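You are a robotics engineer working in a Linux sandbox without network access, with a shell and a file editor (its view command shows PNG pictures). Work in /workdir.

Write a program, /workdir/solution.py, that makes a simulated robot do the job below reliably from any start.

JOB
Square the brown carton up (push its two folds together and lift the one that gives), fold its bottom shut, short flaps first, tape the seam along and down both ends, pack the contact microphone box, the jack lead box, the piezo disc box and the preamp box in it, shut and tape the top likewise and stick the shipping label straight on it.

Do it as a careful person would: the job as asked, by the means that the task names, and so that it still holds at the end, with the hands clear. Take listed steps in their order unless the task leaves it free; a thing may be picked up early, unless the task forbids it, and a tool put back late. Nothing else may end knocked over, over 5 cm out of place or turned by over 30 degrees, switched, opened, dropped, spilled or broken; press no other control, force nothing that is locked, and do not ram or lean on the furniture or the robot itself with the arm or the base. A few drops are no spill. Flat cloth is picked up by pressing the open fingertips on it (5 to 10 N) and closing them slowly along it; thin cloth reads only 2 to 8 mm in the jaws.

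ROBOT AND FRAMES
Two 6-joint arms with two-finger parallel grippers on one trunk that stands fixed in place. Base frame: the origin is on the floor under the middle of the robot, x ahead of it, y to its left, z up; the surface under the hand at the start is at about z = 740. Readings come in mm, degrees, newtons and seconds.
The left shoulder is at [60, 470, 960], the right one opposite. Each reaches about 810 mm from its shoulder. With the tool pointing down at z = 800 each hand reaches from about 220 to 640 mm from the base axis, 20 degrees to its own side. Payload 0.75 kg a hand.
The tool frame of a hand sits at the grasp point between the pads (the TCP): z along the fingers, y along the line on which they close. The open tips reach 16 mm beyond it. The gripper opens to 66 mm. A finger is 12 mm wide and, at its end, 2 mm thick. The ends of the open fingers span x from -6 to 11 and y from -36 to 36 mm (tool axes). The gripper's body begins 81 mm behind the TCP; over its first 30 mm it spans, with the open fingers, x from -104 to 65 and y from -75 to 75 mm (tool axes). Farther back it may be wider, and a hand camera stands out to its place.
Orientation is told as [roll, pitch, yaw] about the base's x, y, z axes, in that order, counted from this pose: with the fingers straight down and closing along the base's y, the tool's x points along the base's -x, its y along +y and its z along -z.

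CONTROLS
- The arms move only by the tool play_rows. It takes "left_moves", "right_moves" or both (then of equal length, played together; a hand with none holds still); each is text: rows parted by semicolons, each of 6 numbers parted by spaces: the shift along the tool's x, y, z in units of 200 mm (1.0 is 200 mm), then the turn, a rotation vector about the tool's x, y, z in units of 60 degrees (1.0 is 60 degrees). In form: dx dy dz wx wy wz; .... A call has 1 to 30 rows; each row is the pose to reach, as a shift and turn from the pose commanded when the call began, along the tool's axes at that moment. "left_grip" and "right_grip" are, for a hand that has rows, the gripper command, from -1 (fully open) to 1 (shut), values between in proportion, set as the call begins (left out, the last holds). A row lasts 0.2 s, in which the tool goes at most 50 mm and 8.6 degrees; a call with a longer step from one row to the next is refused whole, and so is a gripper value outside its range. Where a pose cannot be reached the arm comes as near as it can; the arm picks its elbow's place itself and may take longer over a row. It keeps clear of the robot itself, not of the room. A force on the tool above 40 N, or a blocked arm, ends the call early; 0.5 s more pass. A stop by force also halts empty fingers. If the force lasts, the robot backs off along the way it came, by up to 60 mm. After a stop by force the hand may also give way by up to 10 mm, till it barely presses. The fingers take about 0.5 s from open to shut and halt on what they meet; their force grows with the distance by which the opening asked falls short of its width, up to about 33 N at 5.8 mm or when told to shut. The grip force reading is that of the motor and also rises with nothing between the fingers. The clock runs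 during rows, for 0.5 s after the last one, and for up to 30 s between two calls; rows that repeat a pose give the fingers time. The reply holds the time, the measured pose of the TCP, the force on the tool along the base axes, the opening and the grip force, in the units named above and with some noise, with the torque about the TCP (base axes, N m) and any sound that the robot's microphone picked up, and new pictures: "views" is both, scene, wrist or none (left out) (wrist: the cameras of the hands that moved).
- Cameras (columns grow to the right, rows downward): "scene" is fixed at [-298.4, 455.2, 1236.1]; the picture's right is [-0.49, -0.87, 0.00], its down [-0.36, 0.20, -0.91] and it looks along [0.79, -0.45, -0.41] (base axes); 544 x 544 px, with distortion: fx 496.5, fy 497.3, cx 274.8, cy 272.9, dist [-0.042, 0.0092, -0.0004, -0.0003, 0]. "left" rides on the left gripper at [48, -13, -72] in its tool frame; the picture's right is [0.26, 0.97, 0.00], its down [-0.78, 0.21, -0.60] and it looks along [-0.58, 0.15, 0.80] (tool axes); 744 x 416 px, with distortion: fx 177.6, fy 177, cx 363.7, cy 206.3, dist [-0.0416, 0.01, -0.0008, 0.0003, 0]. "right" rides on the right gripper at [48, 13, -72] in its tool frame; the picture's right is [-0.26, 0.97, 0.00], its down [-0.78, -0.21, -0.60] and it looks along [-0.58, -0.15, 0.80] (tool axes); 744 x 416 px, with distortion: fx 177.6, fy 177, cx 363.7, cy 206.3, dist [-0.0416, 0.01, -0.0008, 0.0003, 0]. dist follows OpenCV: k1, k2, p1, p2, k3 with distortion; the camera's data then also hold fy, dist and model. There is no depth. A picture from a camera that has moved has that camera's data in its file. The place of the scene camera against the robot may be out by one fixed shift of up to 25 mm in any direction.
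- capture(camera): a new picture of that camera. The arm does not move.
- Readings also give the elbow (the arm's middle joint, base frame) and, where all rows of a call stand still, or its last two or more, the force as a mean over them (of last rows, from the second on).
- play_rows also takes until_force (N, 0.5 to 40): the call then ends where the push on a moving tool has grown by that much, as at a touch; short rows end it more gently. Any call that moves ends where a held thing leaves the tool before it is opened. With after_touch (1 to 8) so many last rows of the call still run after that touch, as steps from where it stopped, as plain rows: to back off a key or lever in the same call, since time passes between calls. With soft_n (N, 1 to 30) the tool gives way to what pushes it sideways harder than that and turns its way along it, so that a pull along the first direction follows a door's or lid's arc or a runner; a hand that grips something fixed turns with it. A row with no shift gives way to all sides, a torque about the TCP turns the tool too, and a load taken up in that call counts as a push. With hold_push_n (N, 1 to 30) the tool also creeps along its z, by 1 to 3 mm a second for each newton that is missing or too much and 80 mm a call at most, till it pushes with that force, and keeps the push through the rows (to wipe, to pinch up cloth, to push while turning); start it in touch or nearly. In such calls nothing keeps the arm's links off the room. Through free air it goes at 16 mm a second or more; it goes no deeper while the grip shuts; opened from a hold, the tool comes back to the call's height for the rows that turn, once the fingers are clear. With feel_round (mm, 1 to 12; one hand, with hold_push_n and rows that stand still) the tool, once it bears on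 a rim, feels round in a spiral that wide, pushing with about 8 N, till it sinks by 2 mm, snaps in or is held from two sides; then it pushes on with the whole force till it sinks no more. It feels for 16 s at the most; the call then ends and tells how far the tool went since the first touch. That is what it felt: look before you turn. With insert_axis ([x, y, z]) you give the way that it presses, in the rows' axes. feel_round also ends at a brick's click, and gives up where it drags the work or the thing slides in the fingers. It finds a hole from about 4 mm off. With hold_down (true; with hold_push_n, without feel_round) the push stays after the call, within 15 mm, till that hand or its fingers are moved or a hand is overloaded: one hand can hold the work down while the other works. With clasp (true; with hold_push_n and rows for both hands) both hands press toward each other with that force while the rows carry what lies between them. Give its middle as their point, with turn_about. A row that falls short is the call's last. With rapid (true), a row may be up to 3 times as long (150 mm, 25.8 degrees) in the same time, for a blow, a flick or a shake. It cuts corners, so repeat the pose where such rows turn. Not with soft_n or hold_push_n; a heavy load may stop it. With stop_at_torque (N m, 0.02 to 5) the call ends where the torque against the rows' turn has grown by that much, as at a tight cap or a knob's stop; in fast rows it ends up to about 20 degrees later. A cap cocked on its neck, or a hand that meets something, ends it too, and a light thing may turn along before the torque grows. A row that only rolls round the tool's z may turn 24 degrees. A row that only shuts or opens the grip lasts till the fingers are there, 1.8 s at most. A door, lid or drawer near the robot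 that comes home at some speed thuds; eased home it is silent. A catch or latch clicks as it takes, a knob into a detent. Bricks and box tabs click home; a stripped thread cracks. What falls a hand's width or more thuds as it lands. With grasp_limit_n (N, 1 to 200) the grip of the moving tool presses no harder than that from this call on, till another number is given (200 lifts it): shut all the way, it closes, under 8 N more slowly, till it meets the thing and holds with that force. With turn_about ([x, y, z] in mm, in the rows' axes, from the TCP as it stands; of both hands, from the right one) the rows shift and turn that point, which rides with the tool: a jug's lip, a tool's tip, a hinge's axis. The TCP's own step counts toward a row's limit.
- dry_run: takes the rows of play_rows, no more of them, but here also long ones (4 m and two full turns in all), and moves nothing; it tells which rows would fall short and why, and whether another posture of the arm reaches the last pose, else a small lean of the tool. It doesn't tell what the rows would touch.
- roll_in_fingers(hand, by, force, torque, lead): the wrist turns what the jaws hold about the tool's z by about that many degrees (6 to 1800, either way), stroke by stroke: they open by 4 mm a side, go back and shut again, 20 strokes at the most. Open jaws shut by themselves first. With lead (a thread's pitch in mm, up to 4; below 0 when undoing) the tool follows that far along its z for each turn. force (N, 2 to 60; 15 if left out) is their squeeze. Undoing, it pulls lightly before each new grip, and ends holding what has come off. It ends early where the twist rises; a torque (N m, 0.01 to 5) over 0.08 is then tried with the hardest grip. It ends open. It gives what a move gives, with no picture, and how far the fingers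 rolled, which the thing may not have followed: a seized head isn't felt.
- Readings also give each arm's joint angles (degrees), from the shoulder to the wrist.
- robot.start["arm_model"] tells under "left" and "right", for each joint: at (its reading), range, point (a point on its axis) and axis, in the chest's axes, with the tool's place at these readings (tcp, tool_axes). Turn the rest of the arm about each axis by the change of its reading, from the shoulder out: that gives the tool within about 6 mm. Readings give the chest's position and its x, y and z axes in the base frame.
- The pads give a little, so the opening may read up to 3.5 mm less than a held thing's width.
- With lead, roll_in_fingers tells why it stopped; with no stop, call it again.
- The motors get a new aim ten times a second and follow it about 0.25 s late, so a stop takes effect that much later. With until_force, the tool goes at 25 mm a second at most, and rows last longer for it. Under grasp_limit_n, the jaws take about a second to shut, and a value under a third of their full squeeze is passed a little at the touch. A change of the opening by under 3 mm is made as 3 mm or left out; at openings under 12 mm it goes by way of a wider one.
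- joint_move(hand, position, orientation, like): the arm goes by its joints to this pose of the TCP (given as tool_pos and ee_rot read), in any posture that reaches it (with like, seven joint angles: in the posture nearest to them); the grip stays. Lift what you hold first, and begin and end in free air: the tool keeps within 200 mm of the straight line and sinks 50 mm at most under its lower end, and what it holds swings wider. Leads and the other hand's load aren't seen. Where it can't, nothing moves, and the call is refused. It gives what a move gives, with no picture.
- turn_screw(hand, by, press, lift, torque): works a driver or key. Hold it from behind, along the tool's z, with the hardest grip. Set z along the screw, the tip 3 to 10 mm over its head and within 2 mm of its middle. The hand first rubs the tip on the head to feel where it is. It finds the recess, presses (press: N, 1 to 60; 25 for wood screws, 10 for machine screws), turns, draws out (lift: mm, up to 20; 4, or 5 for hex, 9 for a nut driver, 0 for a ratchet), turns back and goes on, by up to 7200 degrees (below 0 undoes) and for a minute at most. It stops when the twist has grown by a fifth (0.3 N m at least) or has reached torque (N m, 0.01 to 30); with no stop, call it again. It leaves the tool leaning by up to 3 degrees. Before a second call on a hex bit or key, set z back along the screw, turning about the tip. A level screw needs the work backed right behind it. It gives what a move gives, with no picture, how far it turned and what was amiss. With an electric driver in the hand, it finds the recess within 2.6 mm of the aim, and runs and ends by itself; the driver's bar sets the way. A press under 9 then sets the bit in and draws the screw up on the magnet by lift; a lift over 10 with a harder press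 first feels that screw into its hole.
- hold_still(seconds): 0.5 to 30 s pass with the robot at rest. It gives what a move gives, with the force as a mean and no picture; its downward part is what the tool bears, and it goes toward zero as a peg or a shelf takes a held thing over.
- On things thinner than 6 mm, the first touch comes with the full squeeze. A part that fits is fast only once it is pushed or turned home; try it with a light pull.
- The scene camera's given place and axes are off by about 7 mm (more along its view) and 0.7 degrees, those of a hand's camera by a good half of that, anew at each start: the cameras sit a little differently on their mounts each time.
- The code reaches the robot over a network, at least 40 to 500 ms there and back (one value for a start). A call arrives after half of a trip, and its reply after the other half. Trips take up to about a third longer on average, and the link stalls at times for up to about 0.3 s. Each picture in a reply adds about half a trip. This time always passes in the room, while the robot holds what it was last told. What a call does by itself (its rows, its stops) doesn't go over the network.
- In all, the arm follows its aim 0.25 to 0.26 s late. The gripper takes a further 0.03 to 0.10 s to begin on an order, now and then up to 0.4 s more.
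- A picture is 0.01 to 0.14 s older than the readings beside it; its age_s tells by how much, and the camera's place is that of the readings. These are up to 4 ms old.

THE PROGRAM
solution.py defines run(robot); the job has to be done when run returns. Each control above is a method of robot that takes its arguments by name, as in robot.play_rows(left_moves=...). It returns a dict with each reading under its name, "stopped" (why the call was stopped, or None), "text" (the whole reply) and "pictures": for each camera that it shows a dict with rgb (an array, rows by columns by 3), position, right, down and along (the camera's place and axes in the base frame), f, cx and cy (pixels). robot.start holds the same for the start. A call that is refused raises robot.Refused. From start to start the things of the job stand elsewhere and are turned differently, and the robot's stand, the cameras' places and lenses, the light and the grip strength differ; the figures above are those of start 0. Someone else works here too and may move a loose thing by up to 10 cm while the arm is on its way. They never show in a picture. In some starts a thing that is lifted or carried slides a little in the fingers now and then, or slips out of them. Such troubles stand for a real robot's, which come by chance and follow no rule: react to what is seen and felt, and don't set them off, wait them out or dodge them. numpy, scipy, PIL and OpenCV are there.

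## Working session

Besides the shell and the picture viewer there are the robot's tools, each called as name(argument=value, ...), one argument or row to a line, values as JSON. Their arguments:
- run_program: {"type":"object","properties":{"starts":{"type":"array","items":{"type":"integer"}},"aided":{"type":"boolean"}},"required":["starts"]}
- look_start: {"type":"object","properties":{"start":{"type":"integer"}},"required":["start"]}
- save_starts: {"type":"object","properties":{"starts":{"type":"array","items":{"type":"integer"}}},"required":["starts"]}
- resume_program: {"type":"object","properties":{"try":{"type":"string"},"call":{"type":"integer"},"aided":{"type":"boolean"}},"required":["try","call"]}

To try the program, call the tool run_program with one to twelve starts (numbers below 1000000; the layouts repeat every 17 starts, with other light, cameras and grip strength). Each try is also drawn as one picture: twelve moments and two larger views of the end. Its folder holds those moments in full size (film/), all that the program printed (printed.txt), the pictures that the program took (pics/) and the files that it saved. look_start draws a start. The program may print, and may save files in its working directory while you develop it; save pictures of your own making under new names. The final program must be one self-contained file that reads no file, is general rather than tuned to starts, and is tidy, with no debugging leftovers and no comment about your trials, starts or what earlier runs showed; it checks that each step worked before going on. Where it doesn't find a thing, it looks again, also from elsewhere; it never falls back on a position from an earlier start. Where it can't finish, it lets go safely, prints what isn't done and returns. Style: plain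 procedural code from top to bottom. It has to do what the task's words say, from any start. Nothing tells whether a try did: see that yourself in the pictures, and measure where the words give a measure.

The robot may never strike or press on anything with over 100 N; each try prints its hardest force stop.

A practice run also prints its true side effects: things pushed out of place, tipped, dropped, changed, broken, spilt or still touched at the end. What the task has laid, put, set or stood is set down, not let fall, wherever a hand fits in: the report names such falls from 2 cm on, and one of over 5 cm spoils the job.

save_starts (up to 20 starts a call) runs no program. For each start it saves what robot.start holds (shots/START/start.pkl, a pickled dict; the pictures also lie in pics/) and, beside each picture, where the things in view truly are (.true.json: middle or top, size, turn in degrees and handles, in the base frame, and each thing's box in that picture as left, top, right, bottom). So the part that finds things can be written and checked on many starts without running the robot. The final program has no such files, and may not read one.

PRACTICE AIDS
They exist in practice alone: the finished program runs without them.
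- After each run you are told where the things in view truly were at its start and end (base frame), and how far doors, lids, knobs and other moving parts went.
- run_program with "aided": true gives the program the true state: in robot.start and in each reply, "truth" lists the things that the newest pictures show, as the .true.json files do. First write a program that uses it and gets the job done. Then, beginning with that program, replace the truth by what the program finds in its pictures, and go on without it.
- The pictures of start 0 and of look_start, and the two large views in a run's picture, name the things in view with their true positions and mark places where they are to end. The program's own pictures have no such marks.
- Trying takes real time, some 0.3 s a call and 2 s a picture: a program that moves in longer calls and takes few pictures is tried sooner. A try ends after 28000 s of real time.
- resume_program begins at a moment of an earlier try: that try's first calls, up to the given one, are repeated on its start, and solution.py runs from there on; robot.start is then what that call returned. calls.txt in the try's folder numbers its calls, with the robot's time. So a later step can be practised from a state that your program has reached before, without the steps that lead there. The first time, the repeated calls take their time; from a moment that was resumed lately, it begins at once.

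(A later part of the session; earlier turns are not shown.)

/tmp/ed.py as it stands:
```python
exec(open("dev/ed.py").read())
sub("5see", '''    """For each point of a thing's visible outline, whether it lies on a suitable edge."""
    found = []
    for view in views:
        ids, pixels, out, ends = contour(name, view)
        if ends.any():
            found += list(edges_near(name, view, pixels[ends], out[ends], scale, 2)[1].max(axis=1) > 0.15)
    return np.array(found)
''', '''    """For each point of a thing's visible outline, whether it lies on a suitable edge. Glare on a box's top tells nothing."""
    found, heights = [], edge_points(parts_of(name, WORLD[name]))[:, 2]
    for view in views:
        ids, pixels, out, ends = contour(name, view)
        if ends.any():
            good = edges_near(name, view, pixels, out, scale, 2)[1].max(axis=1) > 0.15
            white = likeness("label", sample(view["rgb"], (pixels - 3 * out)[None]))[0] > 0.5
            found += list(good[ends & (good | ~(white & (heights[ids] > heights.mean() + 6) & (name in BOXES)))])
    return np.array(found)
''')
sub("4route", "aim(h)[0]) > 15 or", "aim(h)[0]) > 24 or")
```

```bash
cd /workdir && cat src/7carton.py
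```

```text
# ---------------------------------------------------------------- squaring and folding the carton

BENCH = (385.0, -25.0)
PLACE = (379.0, -36.0, 140.0)


def glide(poses, keys, n=6, pushes=None, **options):
    """Move the hands through poses(*key) along the keys; pushes(*key) gives the forces wanted at each key."""
    paths = [poses(*key) for key in between(keys, n)]
    forces = [pushes(*key) for key in between(keys, n)] if pushes else None
    return play({h: [entry[h] for entry in paths] for h in paths[0]}, push=forces, **options)


def withdraw(hands, by):
    """Let go of any push and move the hands away, and toward their shoulders where the reach demands it."""
    goals = {}
    for h in hands:
        resync(h)
        home = unit(level(shoulder(h) - aim(h)[0]))
        choices = [shifted(aim(h), by + back * home) for back in (0, 10, 25, 50)]
        goals[h] = next((goal for goal in choices if follow(h, line(aim(h), goal, evenly(8)), S["q"][h])), aim(h))
    go(goals, 15)


def paths_of(poses, keys):
    return {h: [poses(*key)[h] for key in keys] for h in poses(*keys[0])}


def headroom(paths, width, *but):
    """How far the hands, without their fingers, keep from the room and the things along the paths; -99 if out of reach."""
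    plans, solids = {h: trace(h, path) for h, path in paths.items()}, planes(FIXTURES + things_about(*but))
    if not all(plans.values()):
        return -99
    return min(gaps(balls(h, q, width)[2 * len(FINGER_BALLS):], solids).min() for h, plan in plans.items() for q in plan)


def things_about(*but):
    return S["props"] + [SIDE_WALL] + [part for name in WORLD if name not in but for part in parts_of(name, WORLD[name])]


def finger_room(pose, width, *but):
    """How far the fingers keep from the things at a pose."""
    return distance_between(finger_parts(pose, width), things_about(*but))


def spread_tube(force):
    """Push the two folds together, lift the right one and, if it gives, swing it well up so that the tube stays open."""
    c = WORLD["carton"]
    u, w, flat = heading(c["phi"]), heading(c["phi"] - 90), c["theta"]
    corner = V(c["x"], c["y"], TABLE) - (LONG - SHORT * cosd(flat)) / 2 * u
    edges = {"left": V(-1.5, 0, 16), "right": V(-5.5, 0, 4)}

    def poses(lane, theta, gap, lift, lean_left, lean_right, *forces):
        left = frame(-u * sind(lean_left) - EZ * cosd(lean_left), u)
        right = frame(u * sind(lean_right) - EZ * cosd(lean_right), -u)
        foot = corner + lane * w + lift * EZ
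        return {"left": (foot + (LONG + gap) * u + 10 * sind(lean_left) * EZ - left @ edges["left"], left),
                "right": (foot - (SHORT * cosd(theta) + gap) * u + (7 + SHORT * sind(theta)) * EZ - right @ edges["right"], right)}

    def pushes(*key):
        return {"left": -key[-2] * u - key[-1] * EZ, "right": key[-2] * u}

    def room(lane):
        return min(finger_room(pose, 0, "carton") for pose in poses(lane, flat, 5, 0, 25, -2).values())

    def span():
        return norm(np.subtract(*[where(h)[0] + where(h)[1] @ edges[h] for h in HANDS]))

    lane = max(range(-36, 37, 6), key=lambda lane: min(room(lane), 10) - abs(lane) / 20)
    log("lane %d room %.0f" % (lane, room(lane)))  #dbg
    down, push, lift, swing_up, back = ([(lane, *key) for key in keys] for keys in (
        [(flat, 5, 70, 25, -2, 0, 0), (flat, 5, 14, 25, -2, 0, 0)],
        [(flat, 5, 0, 25, -2, 0, 2), (flat, 0, 0, 25, -2, 4, 4), (flat, 0, 0, 25, -2, force, 5)],
        [(flat + 4, 0, 0, 25, -2, force, 5), (flat + 10, 0, 0, 25, -2, force, 5), (flat + 24, 0, 0, 25, -2, 0.6 * force, 4)],
        [(48, 0, 0, 27, 3, 5, 3), (66, 0, 0, 30, 8, 2, 2), (44, 0, 0, 27, 3, 0, 0), (22, 0, 0, 25, -2, 0, 0), (22, 6, 10, 25, -2, 0, 0)],
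        [(flat, 0, 0, 25, -2, 5, 2), (flat, 3, 0, 25, -2, 0, 0)]))
    if not reach_for("carton", LYING, paths_of(poses, down + push + lift + swing_up), 0):
        return
    glide(poses, down, 5)
    settle(HANDS)
    if glide(poses, down[-1:] + push, 4, pushes) and span() > LONG + SHORT - 8:
        before = span()
        show("pushed %.1f" % before)  #dbg
        if glide(poses, push[-1:] + lift, 5, pushes):
            show("lifted %.1f" % span())  #dbg
            gave = 4 < before - span() < 30
            glide(poses, lift[-1:] + (swing_up if gave else back), 6, pushes)
            if gave:
                c.update(zip("xy", corner + (LONG - SHORT * cosd(20)) / 2 * u), theta=20)
    withdraw(HANDS, 70 * EZ)


def stand_up():
    """Pinch the upper layer's near flap and swing the tube upright about its far end."""
    c = WORLD["carton"]
    start, height = V(c["x"], c["y"], TABLE) + (DEEP / 2 + FLAP) * heading(c["phi"] - 90), 5 + SHORT * sind(c["theta"])
    end = V(BENCH[0] - 25, np.clip(c["y"], -62, BENCH[1]), TABLE)

    def poses(tilt, lift, back):
        share = (tilt / 90) ** 2
        R = about_z((c["phi"] - 90) * (1 - share))
        flap = R @ about_y(45 + tilt / 2)
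        hinge = start + (end - start) * share + lift * EZ + R @ about_y(tilt) @ V(-DEEP - FLAP, 0, height)
        return {"right": (hinge - (FLAP - 8) * flap[:, 0] - back * R[:, 0], frame(flap @ heading(50), flap @ heading(-40)))}

    path = [(0, 10, 20), (0, -38, 20), (0, -38, 0), (0, 0, 0), (20, 6, 0), (45, 10, 0), (70, 14, 0), (90, 14, 0), (90, -2, 0)]
    log("room %.0f" % headroom(paths_of(poses, path), 62, "carton"))  #dbg
    swing({"left": parked("left")})
    if not reach_for("carton", LYING, paths_of(poses, path), 62):
        return
    if glide(poses, path[:3], 5):
        show("in")  #dbg
        glide(poses, path[2:4], 3, grips={"right": 0})
        stay(["right"])
        show("shut")  #dbg
        if opening("right") > 1 and glide(poses, path[3:], 6):
            show("stood")  #dbg
            c.update(x=end[0] + CARD + SHORT / 2 * sind(c["theta"]), y=end[1], z=TABLE + FLAP + DEEP / 2, phi=90, tilt=90)
    grip(["right"], 40)
    withdraw(["right"], -55 * aim("right")[1][:, 2])


def twist_square(beyond):
    """Hold both short flaps, turn them past square against the creases' spring, and back."""
    c = WORLD["carton"]

    def poses(x, y, phi, theta, lift):
        out = heading(phi + theta - 90)
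        return {h: (V(x, y, c["z"] + DEEP / 2 + FLAP - 12 + lift) + SIDE[h] * (104 * heading(phi) + 1.5 * out),
                    frame(-EZ, heading(phi + theta)) @ about_y(-14 * (h == "left"))) for h in HANDS}

    now, (x, y) = (c["x"], c["y"], c["phi"], c["theta"]), BENCH
    keys = [(*now, 36), (*now, 22), (*now, 0), (*now, 10), (x, y, 90, (c["theta"] + 90) / 2, 10), (x, y, 92, 90, 10), (x, y, 95, beyond, 10),
            (x, y, 100, 88, 10), (x, y, 100, 88, -2), (x, y, 100, 88, 40)]
    if not reach_for("carton", UPRIGHT, paths_of(poses, keys), 32):
        return
    glide(poses, keys[:3], 4)
    grip(HANDS, 0)
    show("pinched")  #dbg
    if min(map(opening, HANDS)) > 1:
        glide(poses, keys[2:7], 8)
        show("twisted")  #dbg
        glide(poses, keys[6:9], 8)
        c.update(x=x, y=y, phi=100, theta=88)
    grip(HANDS, 40)
    go({h: shifted(aim(h), 40 * EZ) for h in HANDS}, 12)


def crease_short_flaps(place, gap):
    """Fold both short flaps in and pinch their creases, so that they stay down; carry the carton to (x, y, phi) by them."""
    c = WORLD["carton"]

    def poses(x, y, phi, lift, left, right, radius, width, lean):
        hands, ahead = {}, heading(phi - 90) * max(radius - 44, 0) / 150
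        for h, angle in zip(HANDS, (left, right)):
            out = SIDE[h] * heading(phi)
            hinge = V(x, y, c["z"] + DEEP / 2 - 4 + lift) + LONG / 2 * out
            up, side = EZ * cosd(lean) + out * sind(lean), out * cosd(lean) - EZ * sind(lean)
            hands[h] = tip(on_flap(hinge, out, angle, radius, 4) + width / 2 * side, frame(ahead - up, heading(phi + 90)))
        return hands

    now, rest = (c["x"], c["y"], c["phi"], 0), np.minimum(V(c["upper1"], c["upper3"]) - 12, 60)
    pinch, there = (156, 156, 33, gap, 22), (*place, 0)
    keys = [(*now, *rest, 100, 66, 25), (*now, *rest, 58, 66, 25), (*now, *(rest + 90) / 2, 52, 66, 25), (*now, 90, 90, 46, 66, 25),
            (*now, 120, 120, 40, 66, 25), (*now, *pinch), (*now[:3], 6, *pinch), (*place, 6, *pinch), (*there, *pinch),
            (*there, 110, 110, 42, 66, 25), (*there, 60, 60, 55, 66, 25), (*there, 45, 45, 85, 66, 25)]
    log("room %.0f" % headroom(paths_of(poses, keys), 66, "carton"))  #dbg
    if not reach_for("carton", UPRIGHT, paths_of(poses, keys), 66):
        return
    glide(poses, keys[:6], 5)
    grip(HANDS, gap, 4)
    show("creased")  #dbg
    glide(poses, keys[5:9], 7)
    grip(HANDS, 66, 2)
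    glide(poses, keys[8:], 4)
    c.update(zip(("x", "y", "phi"), place), upper1=95, upper3=95)


def on_flap(hinge, out, angle, radius, above):
    return hinge + radius * (EZ * cosd(angle) - out * sind(angle)) + above * (out * cosd(angle) + EZ * sind(angle))


def carton_top():
    """The middle of the carton's top, the way to its left end and the way to its back."""
    c = WORLD["carton"]
    return V(c["x"], c["y"], c["z"] + DEEP / 2), heading(c["phi"]), heading(c["phi"] - 90)


def shut_long_flaps():
    """Fold the front flap with the right hand and the back flap with the left, which then holds both down.

    The left hand first braces the back flap low down, with about the force that a flap takes. Tells whether they are shut.
    """
    top, u, v = carton_top()
    force = 5 if abs(WORLD["carton"]["upper2"]) < 18 else 2.5
    right, left = frame(v * sind(42) - EZ * cosd(42), u) @ about_y(17), frame(-EZ * cosd(40) - u * sind(40), u)

    def poses(back, back_radius, front, front_radius, *forces):
        hinge = top + (SHORT + CARD) / 2 * v
        behind = on_flap(hinge, v, back, back_radius, 2) if back > 0 else on_flap(hinge, v, back, FLAP, 2) + (back_radius - FLAP) * EZ
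        return {"left": tip(behind + max(back, 0) / 3.6 * u - 33 * v + 3.5 * EZ, left),
                "right": tip(on_flap(top - (SHORT + CARD) / 2 * v, -v, front, front_radius, 4) - max(front, 0) / 5 * u
                             - 33 * (v * cosd(42) + EZ * sind(42)), right)}

    def pushes(*key):
        return {"left": -key[4] * v - key[5] * EZ, "right": key[4] * v - key[6] * EZ}

    back, front = (min(WORLD["carton"][flap], 0) - 8 for flap in ("upper0", "upper2"))
    low, first = 40 - back / 7, min(-max(back, front) / 14, 2.5)
    keys = [(back, 110, front, 115, 0, 0, 0), (back, low, front, 57, 0, 0, 0), (back * 0.6, low, front * 0.6, 57, first, 0, 0),
            (back * 0.3, 42, front * 0.3, 57, first, 0, 0), (0, 41, 0, 57, first, 0, 0),
            (2, 40, 14, 57, force, 0, 0), (2, 40, 28, 58, force, 0, 2), (2, 40, 45, 56, 0.8 * force, 0, 4),
            (2, 40, 68, 50, 0.35 * force, 0, 5), (0, 40, 90, 45, 0.35 * force, 0, 8), (0, 57, 90, 45, 1, 0, 8),
            (14, 58, 90, 45, force + 1, 0, 8), (28, 59, 90, 45, force + 1, 2, 8), (45, 56, 90, 45, 0.8 * force, 4, 8),
            (68, 50, 90, 45, 2, 7, 8), (90, 44, 90, 45, 0, 10, 8), (90, 44, 90, 45, 0, 16, 0)]
    log("room %.0f" % headroom(paths_of(poses, keys), 66, "carton"))  #dbg
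    if not reach_for("carton", UPRIGHT, paths_of(poses, keys), 66):
        return False
    glide(poses, keys[:2], 6)
    for last, key in zip(keys[1:], keys[2:]):
        if not (glide(poses, [last, key], 4, pushes) and catch_up(v)):
            withdraw(["left"], 30 * v + 65 * EZ)
            withdraw(["right"], 70 * (EZ - v))
            return False
        log("   %s lag %s" % (np.round(key[:4]), [np.round(lag(h) @ np.c_[u, v, EZ]).astype(int).tolist() for h in HANDS]) + " " + true_carton({t["name"]: t for t in S["robot"].capture(camera="scene").get("truth") or []}) if S.get("draw") else "")  #dbg
    relax("left")
    go({"right": shifted(aim("right"), 70 * (EZ - v))}, 15)
    show("long")  #dbg
    c = WORLD["carton"]
    c.update(flaps("upper", 90, 92, 90, 92), theta=90)
    if locate("carton", [snap("right"), snap("scene")], SHUT, 0) and abs(lag("left")[2]) < 8:
        return True
    withdraw(["left"], 80 * EZ)
    return False


def hold_down(pose, force):
    """Set the left fingertips down at the pose and press."""
    path = line(aim("left"), pose, evenly(5)) + [pose] * 3
    play({"left": path}, push=[{"left": -force * share * EZ} for share in (0, 0, 0, 0, 0.15, 0.5, 0.85, 1)])
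    correct("left", EZ)


def hold_long_flaps():
    """Hold long flaps that are already shut. Tells whether the hand bears on them."""
    top, u, v = carton_top()
    pose = tip(top + 25 * u + 5 * EZ, frame(-EZ * cosd(40) - u * sind(40), u))
    if not reach_for("carton", SHUT, {"left": [shifted(pose, 75 * EZ), pose]}, 66):
        return False
    go({"left": shifted(pose, 25 * EZ)}, 10)
    hold_down(pose, 16)
    if abs(lag("left")[2]) < 8:
        return True
    withdraw(["left"], 80 * EZ)
    return False


def catch_up(way):
    """Push harder, or less hard, till both hands have got as far along the way as they were aimed. Tells whether they do."""
    for _ in range(5):
        late = [h for h in HANDS if abs(lag(h) @ way) > 5]
        if not late:
            return True
        log("     late %s" % [(h[0], round(lag(h) @ way)) for h in late])  #dbg
        for h in late:
            correct(h, EZ)
        if not stay(HANDS, 2):
            return False
    return max(abs(lag(h) @ way) for h in HANDS) < 9
```

```bash
cd /workdir && cat src/92run.py && cat dev/ed.py mk.sh r.sh
```

```text
# ---------------------------------------------------------------- the job

def prepare():
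    calibrate()
    survey()


def open_up():
    """Open the flat carton and stand it on its lower flaps."""
    c = WORLD["carton"]
    for force in (19, 19, 22, 22, 24, 24):
        if c["theta"] < 12:
            spread_tube(force)
            save_state("spread")  #dbg
        if find("carton", LYING)["theta"] >= 12:
            lying = dict(c)
            stand_up()
            if c["tilt"] and look_for("carton", UPRIGHT):
                return
            c.update(lying)
    raise Failed("the carton does not open")


def square_up():
    c, beyond = WORLD["carton"], 141
    for _ in range(5):
        twist_square(beyond)
        if abs(find("carton", UPRIGHT)["theta"] - 90) <= 6:
            return
        if c["theta"] > 70:
            beyond = min(beyond + 90 - c["theta"], 152)
    raise Failed("the carton does not stay square")


def fold_short_flaps():
    gap = 19
    for _ in range(5):
        crease_short_flaps(PLACE, gap)
        c = find("carton", SHORT_FOLDED)
        least = min(c["upper1"], c["upper3"])
        if least > 91:
            return
        if least > 70:
            gap = max(gap - (97 - least) / 3.5, 12)
    raise Failed("the short flaps do not stay down")


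def with_gun(press):
    """Fetch the gun, tape the seam and lay the gun back. Tells whether the tape ran off in one piece."""
    whole = False
    for _ in range(10):
        try:
            if not take_gun():
                continue
            save_state("gun")  #dbg
            if not whole:
                try:
                    whole = tape_seam(press)
                except Dropped:
                    raise
                except Failed as error:
                    print(error)
                    log("  FAILED %s" % error)  #dbg
                    withdraw(["right"], 80 * EZ)
            save_state("taped")  #dbg
            lay_back("right")
            return whole
        except Dropped:
            log("  DROPPED gun")  #dbg
            release("right")
            grip(["right"], 54)
    raise Failed("the tape gun does not stay in the hand")


def is_shut():
    return min(WORLD["carton"]["upper0"], WORLD["carton"]["upper2"]) > 58


def in_place():
    """Whether the carton stands where the right arm can take the gun over it."""
    c = WORLD["carton"]
    return norm((c["x"] - PLACE[0], c["y"] - PLACE[1])) < 18 and -4 < c["phi"] - PLACE[2] < 8


def shut_and_tape():
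    c = WORLD["carton"]
    for attempt, press in enumerate((7.5, 7.5, 8, 8.5, 8.5, 9, 9.5)):
        if not in_place() and min(c["upper0"], c["upper2"]) > -20:
            cradle((*PLACE[:2], PLACE[2] + 2), False)
            find("carton", UPRIGHT)
        whole = False
        if hold_long_flaps() if is_shut() else shut_long_flaps():
            save_state("shut")  #dbg
            whole = with_gun(press)
            withdraw(["left"], 80 * EZ)
        find("carton", LONG_FOLDED)
        if whole and max(c["upper0"], c["upper2"]) > 58 or attempt > 3 and is_shut():
            c.update(flaps("upper", 90, 92, 90, 92))
            if tails_show():
                return
    raise Failed("the seam is not taped")


def turn_upright():
    """Turn the carton onto its taped bottom and spread its long flaps."""
    c = WORLD["carton"]
    for _ in range(4):
        before = dict(c)
        cradle((380, -12, 82), True)
        if c["lower1"] and look_for("carton", UPRIGHT):
            break
        c.update(before)
        find("carton", SHUT)
    else:
        raise Failed("the carton is not turned over")
    save_state("flipped")  #dbg
    for _ in range(4):
        spread_long_flaps(PLACE)
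        find("carton", LONG_FOLDED)
        if max(c["upper0"], c["upper2"]) < -30:
            return
    raise Failed("the long flaps are in the way")


def pack():
    swing({"left": parked("left")})
    turn_to({"right": (middle_of("carton") + 40 * EZ, 330, 0, 45)})
    for name in BOXES:
        for _ in range(5):
            try:
                if pick_box(name) and put_box(name):
                    break
            except Dropped:
                log("  DROPPED %s" % name); show("", ["left"])  #dbg
                release("left")
                grip(["left"], 66)
        else:
            raise Failed("the %s is not packed" % name)
        save_state(name[:3])  #dbg
    find("carton", UPRIGHT)


def stick_label():
    find("carton", SHUT)
    swing({"left": parked("left")})
    for _ in range(3):
        on_feeder, turn = dict(WORLD["label"]), pick_label()
        if show_label(turn):
            break
        WORLD["label"] = on_feeder
        if not look_for("label", FLAT, ["right"]):
            del WORLD["label"]
            show_label(turn)
            break
        empty("right")
    else:
        raise Failed("the label does not come off its feeder")
    save_state("label")  #dbg
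    lay_label()
    press_label()
    label = find("label", FLAT)
    if abs(wrap(label["phi"] - WORLD["carton"]["phi"], 180)) > 5:
        raise Failed("the label is not straight")


def let_go():
    """Take the hands clear of the work, and lay back what they still hold."""
    withdraw(HANDS, 85 * EZ)
    for h in HANDS:
        if S["holding"][h]:
            lay_back(h)
    swing({h: parked(h) for h in HANDS})


JOB = (("finding the things", prepare), ("opening the carton", open_up), ("squaring it up", square_up),
       ("folding the bottom's short flaps", fold_short_flaps), ("shutting and taping the bottom", shut_and_tape),
       ("turning the carton over", turn_upright), ("packing the boxes", pack),
       ("folding the top's short flaps", fold_short_flaps), ("shutting and taping the top", shut_and_tape),
       ("sticking the label on", stick_label))


def run(robot):
    begin(robot)
    work(0)  #dbg


def work(first):  #dbg
    for i, (what, step) in enumerate(JOB):
        if i < first: continue  #dbg
        save_state("s%d" % i)  #dbg
        try:
            step()
        except (Failed, S["robot"].Refused) as error:
            log("FAILED in %s: %s" % (what, error))  #dbg
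            print("Stopped, because %s. Not done: %s." % (error, "; ".join(what for what, step in JOB[i:])))
            break
    else:
        print("The carton is packed, taped and labelled.")
    try:
        let_go()
    except (Failed, S["robot"].Refused) as error:
        print("The hands are not clear, because %s." % error)
def sub(path, a, b, n=1):
    path = "/workdir/src/" + path + ".py" if "/" not in path else path
    s = open(path).read(); assert s.count(a) >= 1, (path, a); assert n == 0 or s.count(a) == n, (path, a, s.count(a)); open(path, "w").write(s.replace(a, b))
#!/bin/bash
# dev build: ./mk.sh [extra dev files]; the numbered src files, dbg.py, then the extras
cd /workdir/src && cat [1-9]*.py dbg.py $(for f in "$@"; do echo ../dev/$f; done) > ../solution.py && python3 -m py_compile ../solution.py
#!/bin/bash
# ./r.sh 'python statements' [dev files] -> builds a solution that loads whichever saved state fits the resumed moment (its name is in `tag`)
cd /workdir; python3 -c 'import sys; print("JOBTEXT = %r" % sys.argv[1])' "$1" > dev/fr.py; shift; ./mk.sh "$@" fr.py fb.py
```

```bash
cd /workdir && cat src/2arm.py
```

```text
# ---------------------------------------------------------------- the arms

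UPPER, FORE, HAND, BEND = 305.9, 300.0, 199.8, 11.31
LIMITS = np.array([[-170, 170], [-100, 68], [18, 174], [-170, 170], [-101, 122], [-169, 169]])
FRICTION = V(0.15, 0.34, 0.35, 0.17, 0.08, 0.18)
FRICTION_PER_NM = V(0, 0.06, 0, 0, 0.65, 0)
SAG_PER_NM = V(0, 0.168, 0.11, 0.62, 0.3, 0)
STIFFNESS = V(1.25, 4.0, 3.4, 1.3, 1.0, 0.3)
DOWNWARD = np.diag([-1.0, 1.0, -1.0])


def other(h):
    return HANDS[h == "left"]


def shoulder(h):
    return V(60, 470 * SIDE[h], 960)


def chain(h, q):
    """Elbow, wrist, TCP and tool axes for six joint angles."""
    s = -SIDE[h]
    A = about_z(s * q[0])
    elbow = shoulder(h) + UPPER * A @ V(sind(q[1] + BEND), 0, cosd(q[1] + BEND))
    B = A @ about_y(q[1] + q[2])
    wrist = elbow + FORE * B[:, 2]
    R = B @ about_z(s * q[3]) @ about_y(q[4]) @ about_z(s * q[5])
    return elbow, wrist, wrist + HAND * R[:, 2], R


def fk(h, q):
    return chain(h, q)[2:]


def allowed(h, q):
    motors = q - S["offset"][h]
    return bool(np.all(motors > LIMITS[:, 0]) and np.all(motors < LIMITS[:, 1]))


def branches(h, pose):
    """The joint angles for a pose with the wrist bent either way; none if it is out of reach."""
    p, R = pose
    w, s = p - HAND * R[:, 2] - shoulder(h), -SIDE[h]
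    c = (w @ w - UPPER ** 2 - FORE ** 2) / (2 * UPPER * FORE)
    if abs(c) > 1:
        return []
    e = np.degrees(np.arccos(c))
    a = bearing((w[2], norm(w[:2]))) - bearing((UPPER + FORE * c, FORE * sind(e)))
    M = (about_z(bearing(w)) @ about_y(a + e)).T @ R
    q = V(s * bearing(w), a - BEND, e + BEND, s * bearing(M[:, 2]),
          np.degrees(np.arccos(np.clip(M[2, 2], -1, 1))), s * bearing((-M[2, 0], M[2, 1])))
    return [q, wrap(q * V(1, 1, 1, 1, -1, 1) + V(0, 0, 0, 180, 0, 180))]


def ik(h, pose, near):
    """The allowed joint angles for a pose that lie next to `near`, or None."""
    q = min((near + wrap(b - near) for b in branches(h, pose)), key=lambda b: np.abs(b - near).sum(), default=None)
    return q if q is not None and allowed(h, q) else None


def follow(h, path, q):
    """Joint angles along a path of poses, from q on; None if the arm cannot follow it."""
    plan = []
    for pose in path:
        q = ik(h, pose, q)
        if q is None:
            return None
        plan.append(q)
    return plan


def trace(h, poses):
    """Joint angles along straight moves through the poses, in the handiest posture that serves them all, or None."""
    path = poses[:1] + [pose for a, b in zip(poses, poses[1:]) for pose in line(a, b, evenly(steps(a, b, 25, 8)))]
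    plans = filter(None, [follow(h, path, q) for q in branches(h, poses[0])])
    return min(plans, key=lambda plan: np.abs(plan[0] - S["q"][h]).sum() + 2 * abs(plan[0][3]), default=None)


def slack(h, poses):
    """How far the joints keep from their limits, and the wrist from being straight, along the poses."""
    plan = np.array(trace(h, poses) or [np.full(6, 999)])
    return min((plan - S["offset"][h] - LIMITS[:, 0]).min(), (LIMITS[:, 1] - plan + S["offset"][h]).min(), np.abs(plan[:, 4]).min())


def posture(h, poses):
    return (trace(h, poses) or [None])[0]


def lead(h, q):
    """By how much the command has to run ahead of the soft joints, for friction, weight, load and push."""
    def work(angles):
        elbow, wrist, p, R = chain(h, angles)
        weight = 9.1 * elbow[2] + 11 * wrist[2] + 7.4 * R[2] @ V(-12, 0, 85)
        load, middle = S["load"][h]
        return V(weight, load * (p + R @ middle)[2] + S["push"][h] @ (p + R @ S["contact"][h]))

    own, outer = (np.array([work(q + d) for d in np.eye(6) * 0.01]) - work(q)).T / 1000 / np.radians(0.01)
    friction = FRICTION + FRICTION_PER_NM * np.abs(own)
    return friction * S["way"][h] + SAG_PER_NM * own + outer / STIFFNESS + S["trim"][h]


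def motors(h):
    return np.array(S["last"][h + "_joint angles"], float)[[0, 1, 3, 4, 5, 6]]


def reading(h):
    turns = Rotation.from_euler("xyz", S["last"][h + "_ee_rot"], degrees=True)
    return np.array(S["last"][h + "_tool_pos"], float), turns.as_matrix() @ DOWNWARD


def where(h):
    """The tool's pose, corrected by the calibrated joint offsets."""
    return fk(h, motors(h) + S["offset"][h])


def aim(h):
    return fk(h, S["q"][h])


def opening(h):
    return S["last"][h + "_grip_width"]


def resync(h):
    """Take the measured pose as the commanded one, as the robot does after a stop."""
    S["command"][h], S["q"][h] = reading(h), motors(h) + S["offset"][h]
    S["way"][h], S["trim"][h], S["push"][h] = np.zeros(6), np.zeros(6), ZERO
    S["anchored"][h] = False


def anchor(h):
    """In free air: command the pose outright, so that the relative rows start from a known one."""
    resync(h)
    try:
        S["last"] = S["robot"].joint_move(hand=h, position=list(S["last"][h + "_tool_pos"]),
                                          orientation=list(S["last"][h + "_ee_rot"]),
                                          like=list(S["last"][h + "_joint angles"]))
        S["anchored"][h] = True
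    except S["robot"].Refused:
        pass


def begin(robot):
    S.clear()
    WORLD.clear()
    S.update(robot=robot, last=robot.start, heard="", command={}, q={}, way={}, trim={}, push={}, anchored={},
             seat={}, cast={}, blind=[], props=[], contact={}, load={}, holding={}, held={}, grasp={}, origin={},
             offset={h: np.zeros(6) for h in HANDS}, mount={c: np.zeros(6) for c in HANDS + ("scene",)})
    for h in HANDS:
        empty(h)
        resync(h)


def drive(plans, grips=None, push=None, pace=48, **options):
    """Play plans of joint angles (equal in length), with friction, load and the pushes wanted at each step fed forward.

    A stretched arm goes slowly, since its friction then reads as a great force. Tells whether the plans ran to their end.
    """
    poses, parts = {h: [S["command"][h]] for h in plans}, 1
    for h, plan in plans.items():
        angles = np.array([S["q"][h], *plan])
        for q, forces in zip(plan, push or [S["push"]] * len(plan)):
            S["way"][h] = np.clip(S["way"][h] + (q - S["q"][h]) / 0.15, -1, 1)
            S["q"][h], S["push"][h] = q, forces[h]
            poses[h].append(fk(h, q - S["offset"][h] + lead(h, q)))
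        slow = np.abs(np.diff(angles[:, 1:3], axis=0)).max(axis=1) / np.interp(angles[1:, 2], (52, 100), (1, 8.1))
        parts = np.maximum(parts, np.maximum(np.ceil(slow), [steps(a, b, pace, 8.3) for a, b in zip(poses[h], poses[h][1:])])).astype(int)
    rows = {h: [row for a, b, n in zip(path, path[1:], parts) for row in line(a, b, evenly(n))]
            for h, path in poses.items()}
    options.update({h + "_grip": float(np.clip(1 - width / 33, -1, 1)) for h, width in (grips or {}).items()})
    return send(rows, options)


def send(rows, options):
    """Send the commanded poses in calls of up to 30 rows, and go on where a flap's sliding off a pad has ended a call."""
    count = len(next(iter(rows.values())))
    for part in np.array_split(np.arange(count), np.ceil(count / 30)):
        for h in rows:
            p0, R0 = S["command"][h]
            moves = [np.r_[R0.T @ (p - p0) / 200, Rotation.from_matrix(R0.T @ R).as_rotvec(degrees=True) / 60]
                     for p, R in rows[h][part[0]:part[-1] + 1]]
            options[h + "_moves"] = ";".join(" ".join("%.5f" % v for v in move) for move in moves)
            S["command"][h] = rows[h][part[-1]]
        reply = S["last"] = S["robot"].play_rows(**options)
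        S["heard"] += " ".join(text for text in reply["text"].splitlines() if text.startswith("heard"))
        after_call(rows)  #dbg
        slid = re.search(r"row (\d+) \((\w+) hand\): the held thing left", reply["text"])
        if not (slid or reply["stopped"] or re.search("measured one|out of reach", reply["text"])):
            continue
        harmless = slid and not S["holding"][slid[2]]
        for h in rows:
            S["command"][h] = reading(h)
            if not harmless:
                resync(h)
        if (slid or reply["stopped"]) and len(rows) == 1:
            keep_pushing(other(*rows))
        if harmless:
            at = part[int(slid[1]) - 1]
            n = max(steps(S["command"][h], rows[h][at], 15, 4) for h in rows)
            return send({h: line(S["command"][h], rows[h][at], evenly(n)) + rows[h][at + 1:] for h in rows}, options)
        if slid:
            raise Dropped("the %s has slipped out of the hand" % S["holding"][slid[2]])
        return False
    return True


def keep_pushing(h):
    """A stop of one hand makes the other one slacken too. Give that its push back."""
    if S["push"][h].any():
        S["command"][h] = reading(h)
        stay([h])
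    else:
        resync(h)


def play(paths, grips=None, **options):
    """Run paths of tool poses, equal in length."""
    plans = {h: follow(h, path, S["q"][h]) for h, path in paths.items()}
    for h, plan in plans.items():
        if plan is None:
            raise Failed("the %s arm cannot reach %s" % (h, np.round(paths[h][-1][0])))
    return drive(plans, grips, pace=30, **options)


def go(goals, mm=20, grips=None, **options):
    """Straight moves of one or both hands, by about so many mm a row."""
    shares = eased(max(steps(aim(h), goal, mm, 6) for h, goal in goals.items()))
    return play({h: line(aim(h), goal, shares) for h, goal in goals.items()}, grips, **options)


def stay(hands, rows=3, grips=None, **options):
    return drive({h: [S["q"][h]] * rows for h in hands}, grips, **options)


def grip(hands, width, rows=3, **options):
    return stay(hands, rows, {h: width for h in hands}, **options)


def settle(hands, within=1.5):
    """In free air: trim the commands till the tools stand where they were aimed. Tells whether nothing stopped them."""
    for _ in range(3):
        off = [h for h in hands if norm(where(h)[0] - aim(h)[0]) > within]
        if not off:
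            break
        for h in off:
            error = np.clip(S["q"][h] - S["offset"][h] - motors(h), -2, 2)
            S["trim"][h] = S["trim"][h] + 0.8 * error
            S["way"][h] = np.where(error * S["way"][h] < -0.15, 0, S["way"][h])
        if not stay(off, 2):
            return False
    return True


def correct(h, normal):
    """In contact: trim the command by the error that is left, but for its part along the normal."""
    p, R = aim(h)
    q = ik(h, (p - normal * (normal @ lag(h)), R), S["q"][h])
    if q is not None:
        S["trim"][h] = S["trim"][h] + 0.7 * np.clip(q - S["offset"][h] - motors(h), -3, 3)


def relax(h):
    """Keep the hand's push, but aim it where it stands, so that it drags nothing aside."""
    q = ik(h, shifted(aim(h), -level(lag(h))), S["q"][h])
    S["q"][h], S["way"][h], S["trim"][h] = S["q"][h] if q is None else q, np.zeros(6), np.zeros(6)
    stay([h])


def touch_point(h):
    """Where the fingertips are, or the working end of what they hold."""
    p, R = where(h)
    return p + R @ S["contact"][h]


def lag(h):
    """The way from there to where they were aimed."""
    p, R = aim(h)
    return p + R @ S["contact"][h] - touch_point(h)
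```

```bash
cd /workdir && cat src/6find.py && cat src/1base.py
```

```text
# ---------------------------------------------------------------- finding things

LOOSE = dict(x=8, y=8, z=4, phi=10, roll=7, pitch=7)
FLAT = dict(x=8, y=8, z=1.5, phi=6)
LYING = dict(x=8, y=8, phi=4, theta=6)
UPRIGHT = dict(x=8, y=8, z=1, phi=5, theta=5, upper0=8, upper1=8, upper2=8, upper3=8)
SHUT = dict(x=4, y=4, phi=2, theta=3, lower0=5, lower2=5)
SPRUNG = 9
SHORT_FOLDED = dict(UPRIGHT, upper1=SPRUNG, upper3=SPRUNG)
LONG_FOLDED = dict(SHUT, x=8, y=8, phi=4, upper0=SPRUNG, upper2=SPRUNG)
CALIBRATION_VIEWS = ((280, 0, 70, 0), (250, -50, 55, -40), (270, 55, 60, 70), (300, 25, 42, -80), (250, -30, 50, 110),
                     (270, 70, 50, 0), (280, -60, 60, 40), (210, 0, 62, -110), (330, 10, 38, 25))
COVERS = {"gun": V((80, 25, 0, 58), (140, -15, 0, 36), (180, -28, 0, 32), (-45, 0, 0, 20), (-92, 0, 0, 20)),
          "label": V((-30, 0, 0, 42), (30, 0, 0, 42))}
OTHER_VIEWS = ((300, 0, 70), (290, -60, 55), (290, 60, 55))


def middle_of(name):
    return np.mean([p for shape, p, R in parts_of(name, WORLD[name])], axis=0)


def unknowns_of(name, spreads):
    return [(WORLD[name], key, spread) for key, spread in spreads.items()]


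def locate(name, views, spreads, radius=130):
    """Update a thing's pose from the views: near its last place, else within the radius. Tells whether it showed."""
    thing, last = WORLD[name], dict(WORLD[name])

    def attempt(**start):
        thing.update(last, **start)
        refine([name], views, unknowns_of(name, spreads), (5, 3, 2, 1, 1)["base" not in thing:])
        angles = {key: thing[key] for key in spreads if spreads[key] == SPRUNG}
        for flap in angles:
            try_angles(flap, views)
        if any(thing[flap] != angles[flap] for flap in angles):
            refine([name], views, unknowns_of(name, spreads), (3, 2, 1, 1))
        return support(name, views), dict(thing)

    tries = [attempt()]
    if "base" in thing:
        tries += [attempt(pitch=k * spreads["pitch"]) for k in (-2.2, 2.2)]
        if max(share for share, fit in tries) < 0.7:
            tries += [attempt(pitch=k * spreads["pitch"], **dict(zip("xyz", -slide * thing["base"][1][2])))
                      for slide in (10, 20, 30, 40) for k in (-2.2, 0)]
    elif tries[0][0] < 0.75 and radius:
        thing.update(last)
        turns = range(-90, 90, 15) if name in BOXES else range(-40, 41, 8)
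        tries += [attempt(x=x, y=y, phi=phi) for x, y, phi in search(name, views, radius, turns)]
    share, best = max(tries, key=lambda entry: entry[0] + 0.06 * (entry is tries[0]))
    thing.update(best)  #dbg
    report(name, views, share, len(tries))  #dbg
    thing.update(best if share > 0.55 else last)
    return share > 0.55


def look_for(name, spreads, hands=HANDS):
    """Go and look at a thing, from other sides too if need be. Tells whether it showed."""
    views = []
    for standpoint, radius in zip(OTHER_VIEWS, (130, 250, 250)):
        turn_to({h: (middle_of(name) + 30 * SIDE[h] * EY * (len(hands) - 1), *standpoint) for h in hands})
        views = views[-3:] + [snap(camera) for camera in (*hands, "scene")]
        if locate(name, views, spreads, radius):
            return True
    return False


def find(name, spreads, hands=HANDS):
    if not look_for(name, spreads, hands):
        raise Failed("the %s is not to be seen" % name)
    return WORLD[name]


def reach_for(name, spreads, paths, width):
    """Swing to the start of paths that lead to a thing. Tells whether the thing is still in its place."""
    thing, last = WORLD[name], dict(WORLD[name])
    reach(paths, {h: width for h in paths})
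    settle(paths)
    views = [snap(camera) for camera in (*paths, "scene")]
    if not locate(name, views, spreads):
        log("  unseen: support %.2f of %d" % (support(name, views), len(matches(name, views))))  #dbg
        return np.sum(matches(name, views) - 0.3) > -8
    if norm([thing[key] - last[key] for key in ("x", "y", "phi")]) > 9:
        log("  MOVED %s" % np.round([thing[key] - last[key] for key in ("x", "y", "phi")]))  #dbg
        return False
    thing.update(last)
    return True


def take(h, name, way, grasp):
    """Note that a hand takes a thing up. The way is a pair of tool poses, at the thing's place and above it."""
    S["origin"].setdefault(name, (way, WORLD.pop(name)))
    carry(h, name, grasp)


def carry(h, name, grasp):
    """Note that a hand holds a thing, at the pose `grasp` in the tool's frame."""
    (p, R), cover = grasp, COVERS.get(name, V((0, 0, 0, 48)))
    S["holding"][h], S["grasp"][h], S["held"][h] = name, grasp, np.c_[p + cover[:, :3] @ R.T, cover[:, 3]]
    if name == "gun":
        S["load"][h], S["contact"][h] = (3.5, p + R @ V(70, 16, 0)), p + R @ ROLLER


def empty(h):
    S["holding"][h], S["held"][h], S["load"][h], S["contact"][h] = None, np.zeros((0, 4)), (0.0, ZERO), 16 * EZ


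def release(h, z=None):
    """Note that a thing has left a hand and lies below it, with its middle at the height z or else as high as at first."""
    name, (p, R), (place, axes) = S["holding"][h], where(h), S["grasp"][h]
    WORLD[name] = dict(zip("xy", p + R @ place), z=z or S["origin"][name][1]["z"], phi=bearing(R @ axes[:, 0]), roll=0, pitch=0)
    empty(h)


def lay_back(h):
    """Lay what a hand holds down where it lay at first."""
    way, first = S["origin"][S["holding"][h]]
    down, above = (shifted(pose, pose_of(first)[0] - way[0][1] @ S["grasp"][h][0] - way[0][0]) for pose in way)
    near, close = line(down, above, (0.5, 0.1))
    reach({h: [above, down]})
    go({h: near}, 12)
    settle([h])
    go({h: close}, 8)
    release(h)
    go({h: shifted(down, -2 * EZ)}, 5)
    show("laid back", [h])  #dbg
    grip([h], opening(h) + 32, grasp_limit_n=200)
    go({h: near}, 12)


def holds(h, width):
    return abs(opening(h) - width + 1) < 4


def bring(h, pose):
    """The tool pose that brings what the hand holds to a pose."""
    p, R = S["grasp"][h]
    return pose[0] - pose[1] @ R.T @ p, pose[1] @ R.T


def look_in_hand(h, name, spreads, cameras):
    """Measure how a thing sits in the hand. Tells whether it showed."""
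    (p, R), (place, axes) = where(h), S["grasp"][h]
    WORLD[name] = dict(base=(p + R @ place, R @ axes), x=0, y=0, z=0, phi=0, roll=0, pitch=0)
    empty(h)
    shown = locate(name, [snap(camera) for camera in cameras], spreads, 0)
    place, axes = pose_of(WORLD.pop(name))
    carry(h, name, (R.T @ (place - p), R.T @ axes))
    return shown


def mount_unknowns(camera):
    spreads = np.repeat((4, 0.3) if camera in HANDS else (12, 0.7), 3)
    return [(S["mount"][camera], i, spread) for i, spread in enumerate(spreads)]


def fit_arms(views):
    """Fit the joints' offsets and the hand cameras' mounts to many views of the flat carton. Tells whether the views then agree."""
    unknowns = unknowns_of("carton", dict(x=15, y=15, phi=5))
    for h in HANDS:
        S["offset"][h][:] = S["mount"][h][:] = 0
        unknowns += [(S["offset"][h], i, spread) for i, spread in enumerate((1, 0.5, 0.5, 3, 2, 3))] + mount_unknowns(h)
    for scales in ((6, 4, 3, 2), (1, 1, 1)):
        refine(["carton"], views, unknowns, scales)
        for view in views:
            mask(view)
    log("  arms %s" % np.sort([support("carton", [view]) for view in views])[:5].round(2))  #dbg
    return np.percentile([support("carton", [view]) for view in views], 15) > 0.6


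def fit_scene(view):
    """Shift and turn the scene camera till it shows the flat carton where that lies. Tells whether it does."""
    mount, fits = S["mount"]["scene"], []
    mount[:] = 0
    p, R = eye(view)
    way = middle_of("carton") - p
    for x, y, phi in search("carton", [view], 260, [0]):
        seen = unit(V(x, y, TABLE + CARD) - p)
        mount[:] = np.r_[way - norm(way) * seen, np.degrees(R.T @ np.cross(seen, unit(way)))] / 2
        refine(["carton"], [view], mount_unknowns("scene"), (4, 3, 2, 1, 1))
        fits.append((support("carton", [view]), list(mount)))
    share, mount[:] = max(fits)
    log("  scene %.2f %s" % (share, mount.round(1)))  #dbg
    return share > 0.55


def calibrate():
    """Find the flat carton, and calibrate the arms and the cameras on it."""
    S["props"] = [(block(600, 1400, 160), V(500, 0, TABLE), np.eye(3))]
    c = WORLD["carton"] = dict(x=450, y=0, z=0, phi=90, theta=2, tilt=0, **flaps("upper", 0, 0, 0, 0), **flaps("lower", 0, 0, 0, 0))
    swing({h: parked(h) for h in HANDS}, {h: 66 for h in HANDS})
    scene = snap("scene")
    for standpoint in OTHER_VIEWS:
        turn_to({h: (middle_of("carton") + 30 * SIDE[h] * EY, *standpoint) for h in HANDS})
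        views = [snap(h) for h in HANDS]
        c["x"], c["y"], c["phi"] = search("carton", views, 250, range(-20, 21, 10))[0]
        target = middle_of("carton")
        S["props"][1:] = [(LEAFLET, level(target, TABLE), np.eye(3))]
        for i in range(len(CALIBRATION_VIEWS)):
            turn_to({h: (target + 70 * SIDE[h] * EY, *CALIBRATION_VIEWS[i - 3 * (h == "left")]) for h in HANDS[::(-1) ** i]})
            views += [snap(h) for h in HANDS]
        agree = fit_arms(views)
        for h in HANDS:
            resync(h)
        if agree:
            break
    else:
        raise Failed("the cameras do not agree on the carton")
    S["props"][1:] = [(LEAFLET, level(middle_of("carton"), TABLE), np.eye(3))]
    S["blind"] = [] if fit_scene(scene) else ["scene"]


def survey():
    """Find the boxes on the carton's left, and the tape gun and the label on its right."""
    target, views = middle_of("carton"), []
    for standpoint in OTHER_VIEWS:
        turn_to({"left": (target + 330 * EY, *standpoint), "right": (target - 360 * EY + 30 * EZ, *standpoint)})
        views += [snap(h) for h in HANDS]
    views.append(snap("scene"))
    S["props"] = S["props"][1:]
    guesses = [(name, 310, TABLE + 6 + size[2] / 2, LOOSE) for name, size in BOXES.items()]
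    for name, aside, z, spreads in guesses + [("gun", -290, TABLE + 29, FLAT), ("label", -430, TABLE + 75, FLAT)]:
        WORLD[name] = dict(x=target[0], y=target[1] + aside, z=z, phi=0, roll=0, pitch=0)
        if not locate(name, views, spreads, 230):
            find(name, spreads, HANDS[aside < 0:][:1])
    label = WORLD["label"]
    S["props"].append((block(118, 120, 148), level(middle_of("label"), TABLE) + 26 * heading(label["phi"]), about_z(label["phi"])))


"""Square up, tape, pack, shut and label the brown carton with two arms.

Lengths are in mm, angles in degrees and forces in N, in the robot's base frame. A pose is (position, axes).
"""
import re

import cv2
import numpy as np
from scipy.spatial import ConvexHull
from scipy.spatial.transform import Rotation, Slerp

HANDS = ("left", "right")
SIDE = {"left": 1.0, "right": -1.0}
TABLE = 740.0
S = {}
WORLD = {}


class Failed(Exception):
    """A step did not work."""


class Dropped(Failed):
    """A thing has slipped out of the hand."""


# ---------------------------------------------------------------- geometry

def V(*a):
    return np.array(a, float)


EX, EY, EZ = np.eye(3)
ZERO = np.zeros(3)


def sind(a):
    return np.sin(np.radians(a))


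def cosd(a):
    return np.cos(np.radians(a))


def norm(v):
    return float(np.linalg.norm(v))


def unit(v):
    return v / norm(v)


def wrap(a, period=360):
    return (a + period / 2) % period - period / 2


def heading(a):
    return V(cosd(a), sind(a), 0)


def bearing(v):
    return np.degrees(np.arctan2(v[1], v[0]))


def level(p, z=0.0):
    return V(p[0], p[1], z)


def spin(vector):
    return Rotation.from_rotvec(vector, degrees=True).as_matrix()


def about_z(a):
    c, s = cosd(a), sind(a)
    return np.array([[c, -s, 0], [s, c, 0], [0, 0, 1]])


def about_y(a):
    c, s = cosd(a), sind(a)
    return np.array([[c, 0, s], [0, 1, 0], [-s, 0, c]])


def frame(z, x_hint):
    z = unit(z)
    x = unit(x_hint - z * (x_hint @ z))
    return np.column_stack([x, np.cross(z, x), z])


def angle_between(A, B):
    return np.degrees(np.arccos(np.clip((np.trace(A.T @ B) - 1) / 2, -1, 1)))


def shifted(pose, by):
    return pose[0] + by, pose[1]


def tip(p, R):
    """The tool pose that puts the fingertips at p."""
    return p - 16 * R[:, 2], R


def between(keys, n):
    """n even steps from each row of keys to the next."""
    keys = np.array(keys, float)
    return [a + (b - a) * t for a, b in zip(keys, keys[1:]) for t in np.arange(1, n + 1) / n]


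def steps(a, b, mm, deg):
    return max(1, int(np.ceil(max(norm(b[0] - a[0]) / mm, angle_between(a[1], b[1]) / deg))))


def line(a, b, shares):
    turns = Slerp([0, 1], Rotation.from_matrix([a[1], b[1]]))(shares).as_matrix()
    return [(a[0] + (b[0] - a[0]) * t, R) for t, R in zip(shares, turns)]


def evenly(n):
    return np.arange(1, n + 1) / n


def eased(n):
    """Shares of a way of n steps, with a gentle start and end."""
    speeds = np.r_[0.4, np.ones(max(n - 1, 1)), 0.5, 0.2]
    return np.minimum(np.cumsum(speeds) / speeds.sum(), 1)
```

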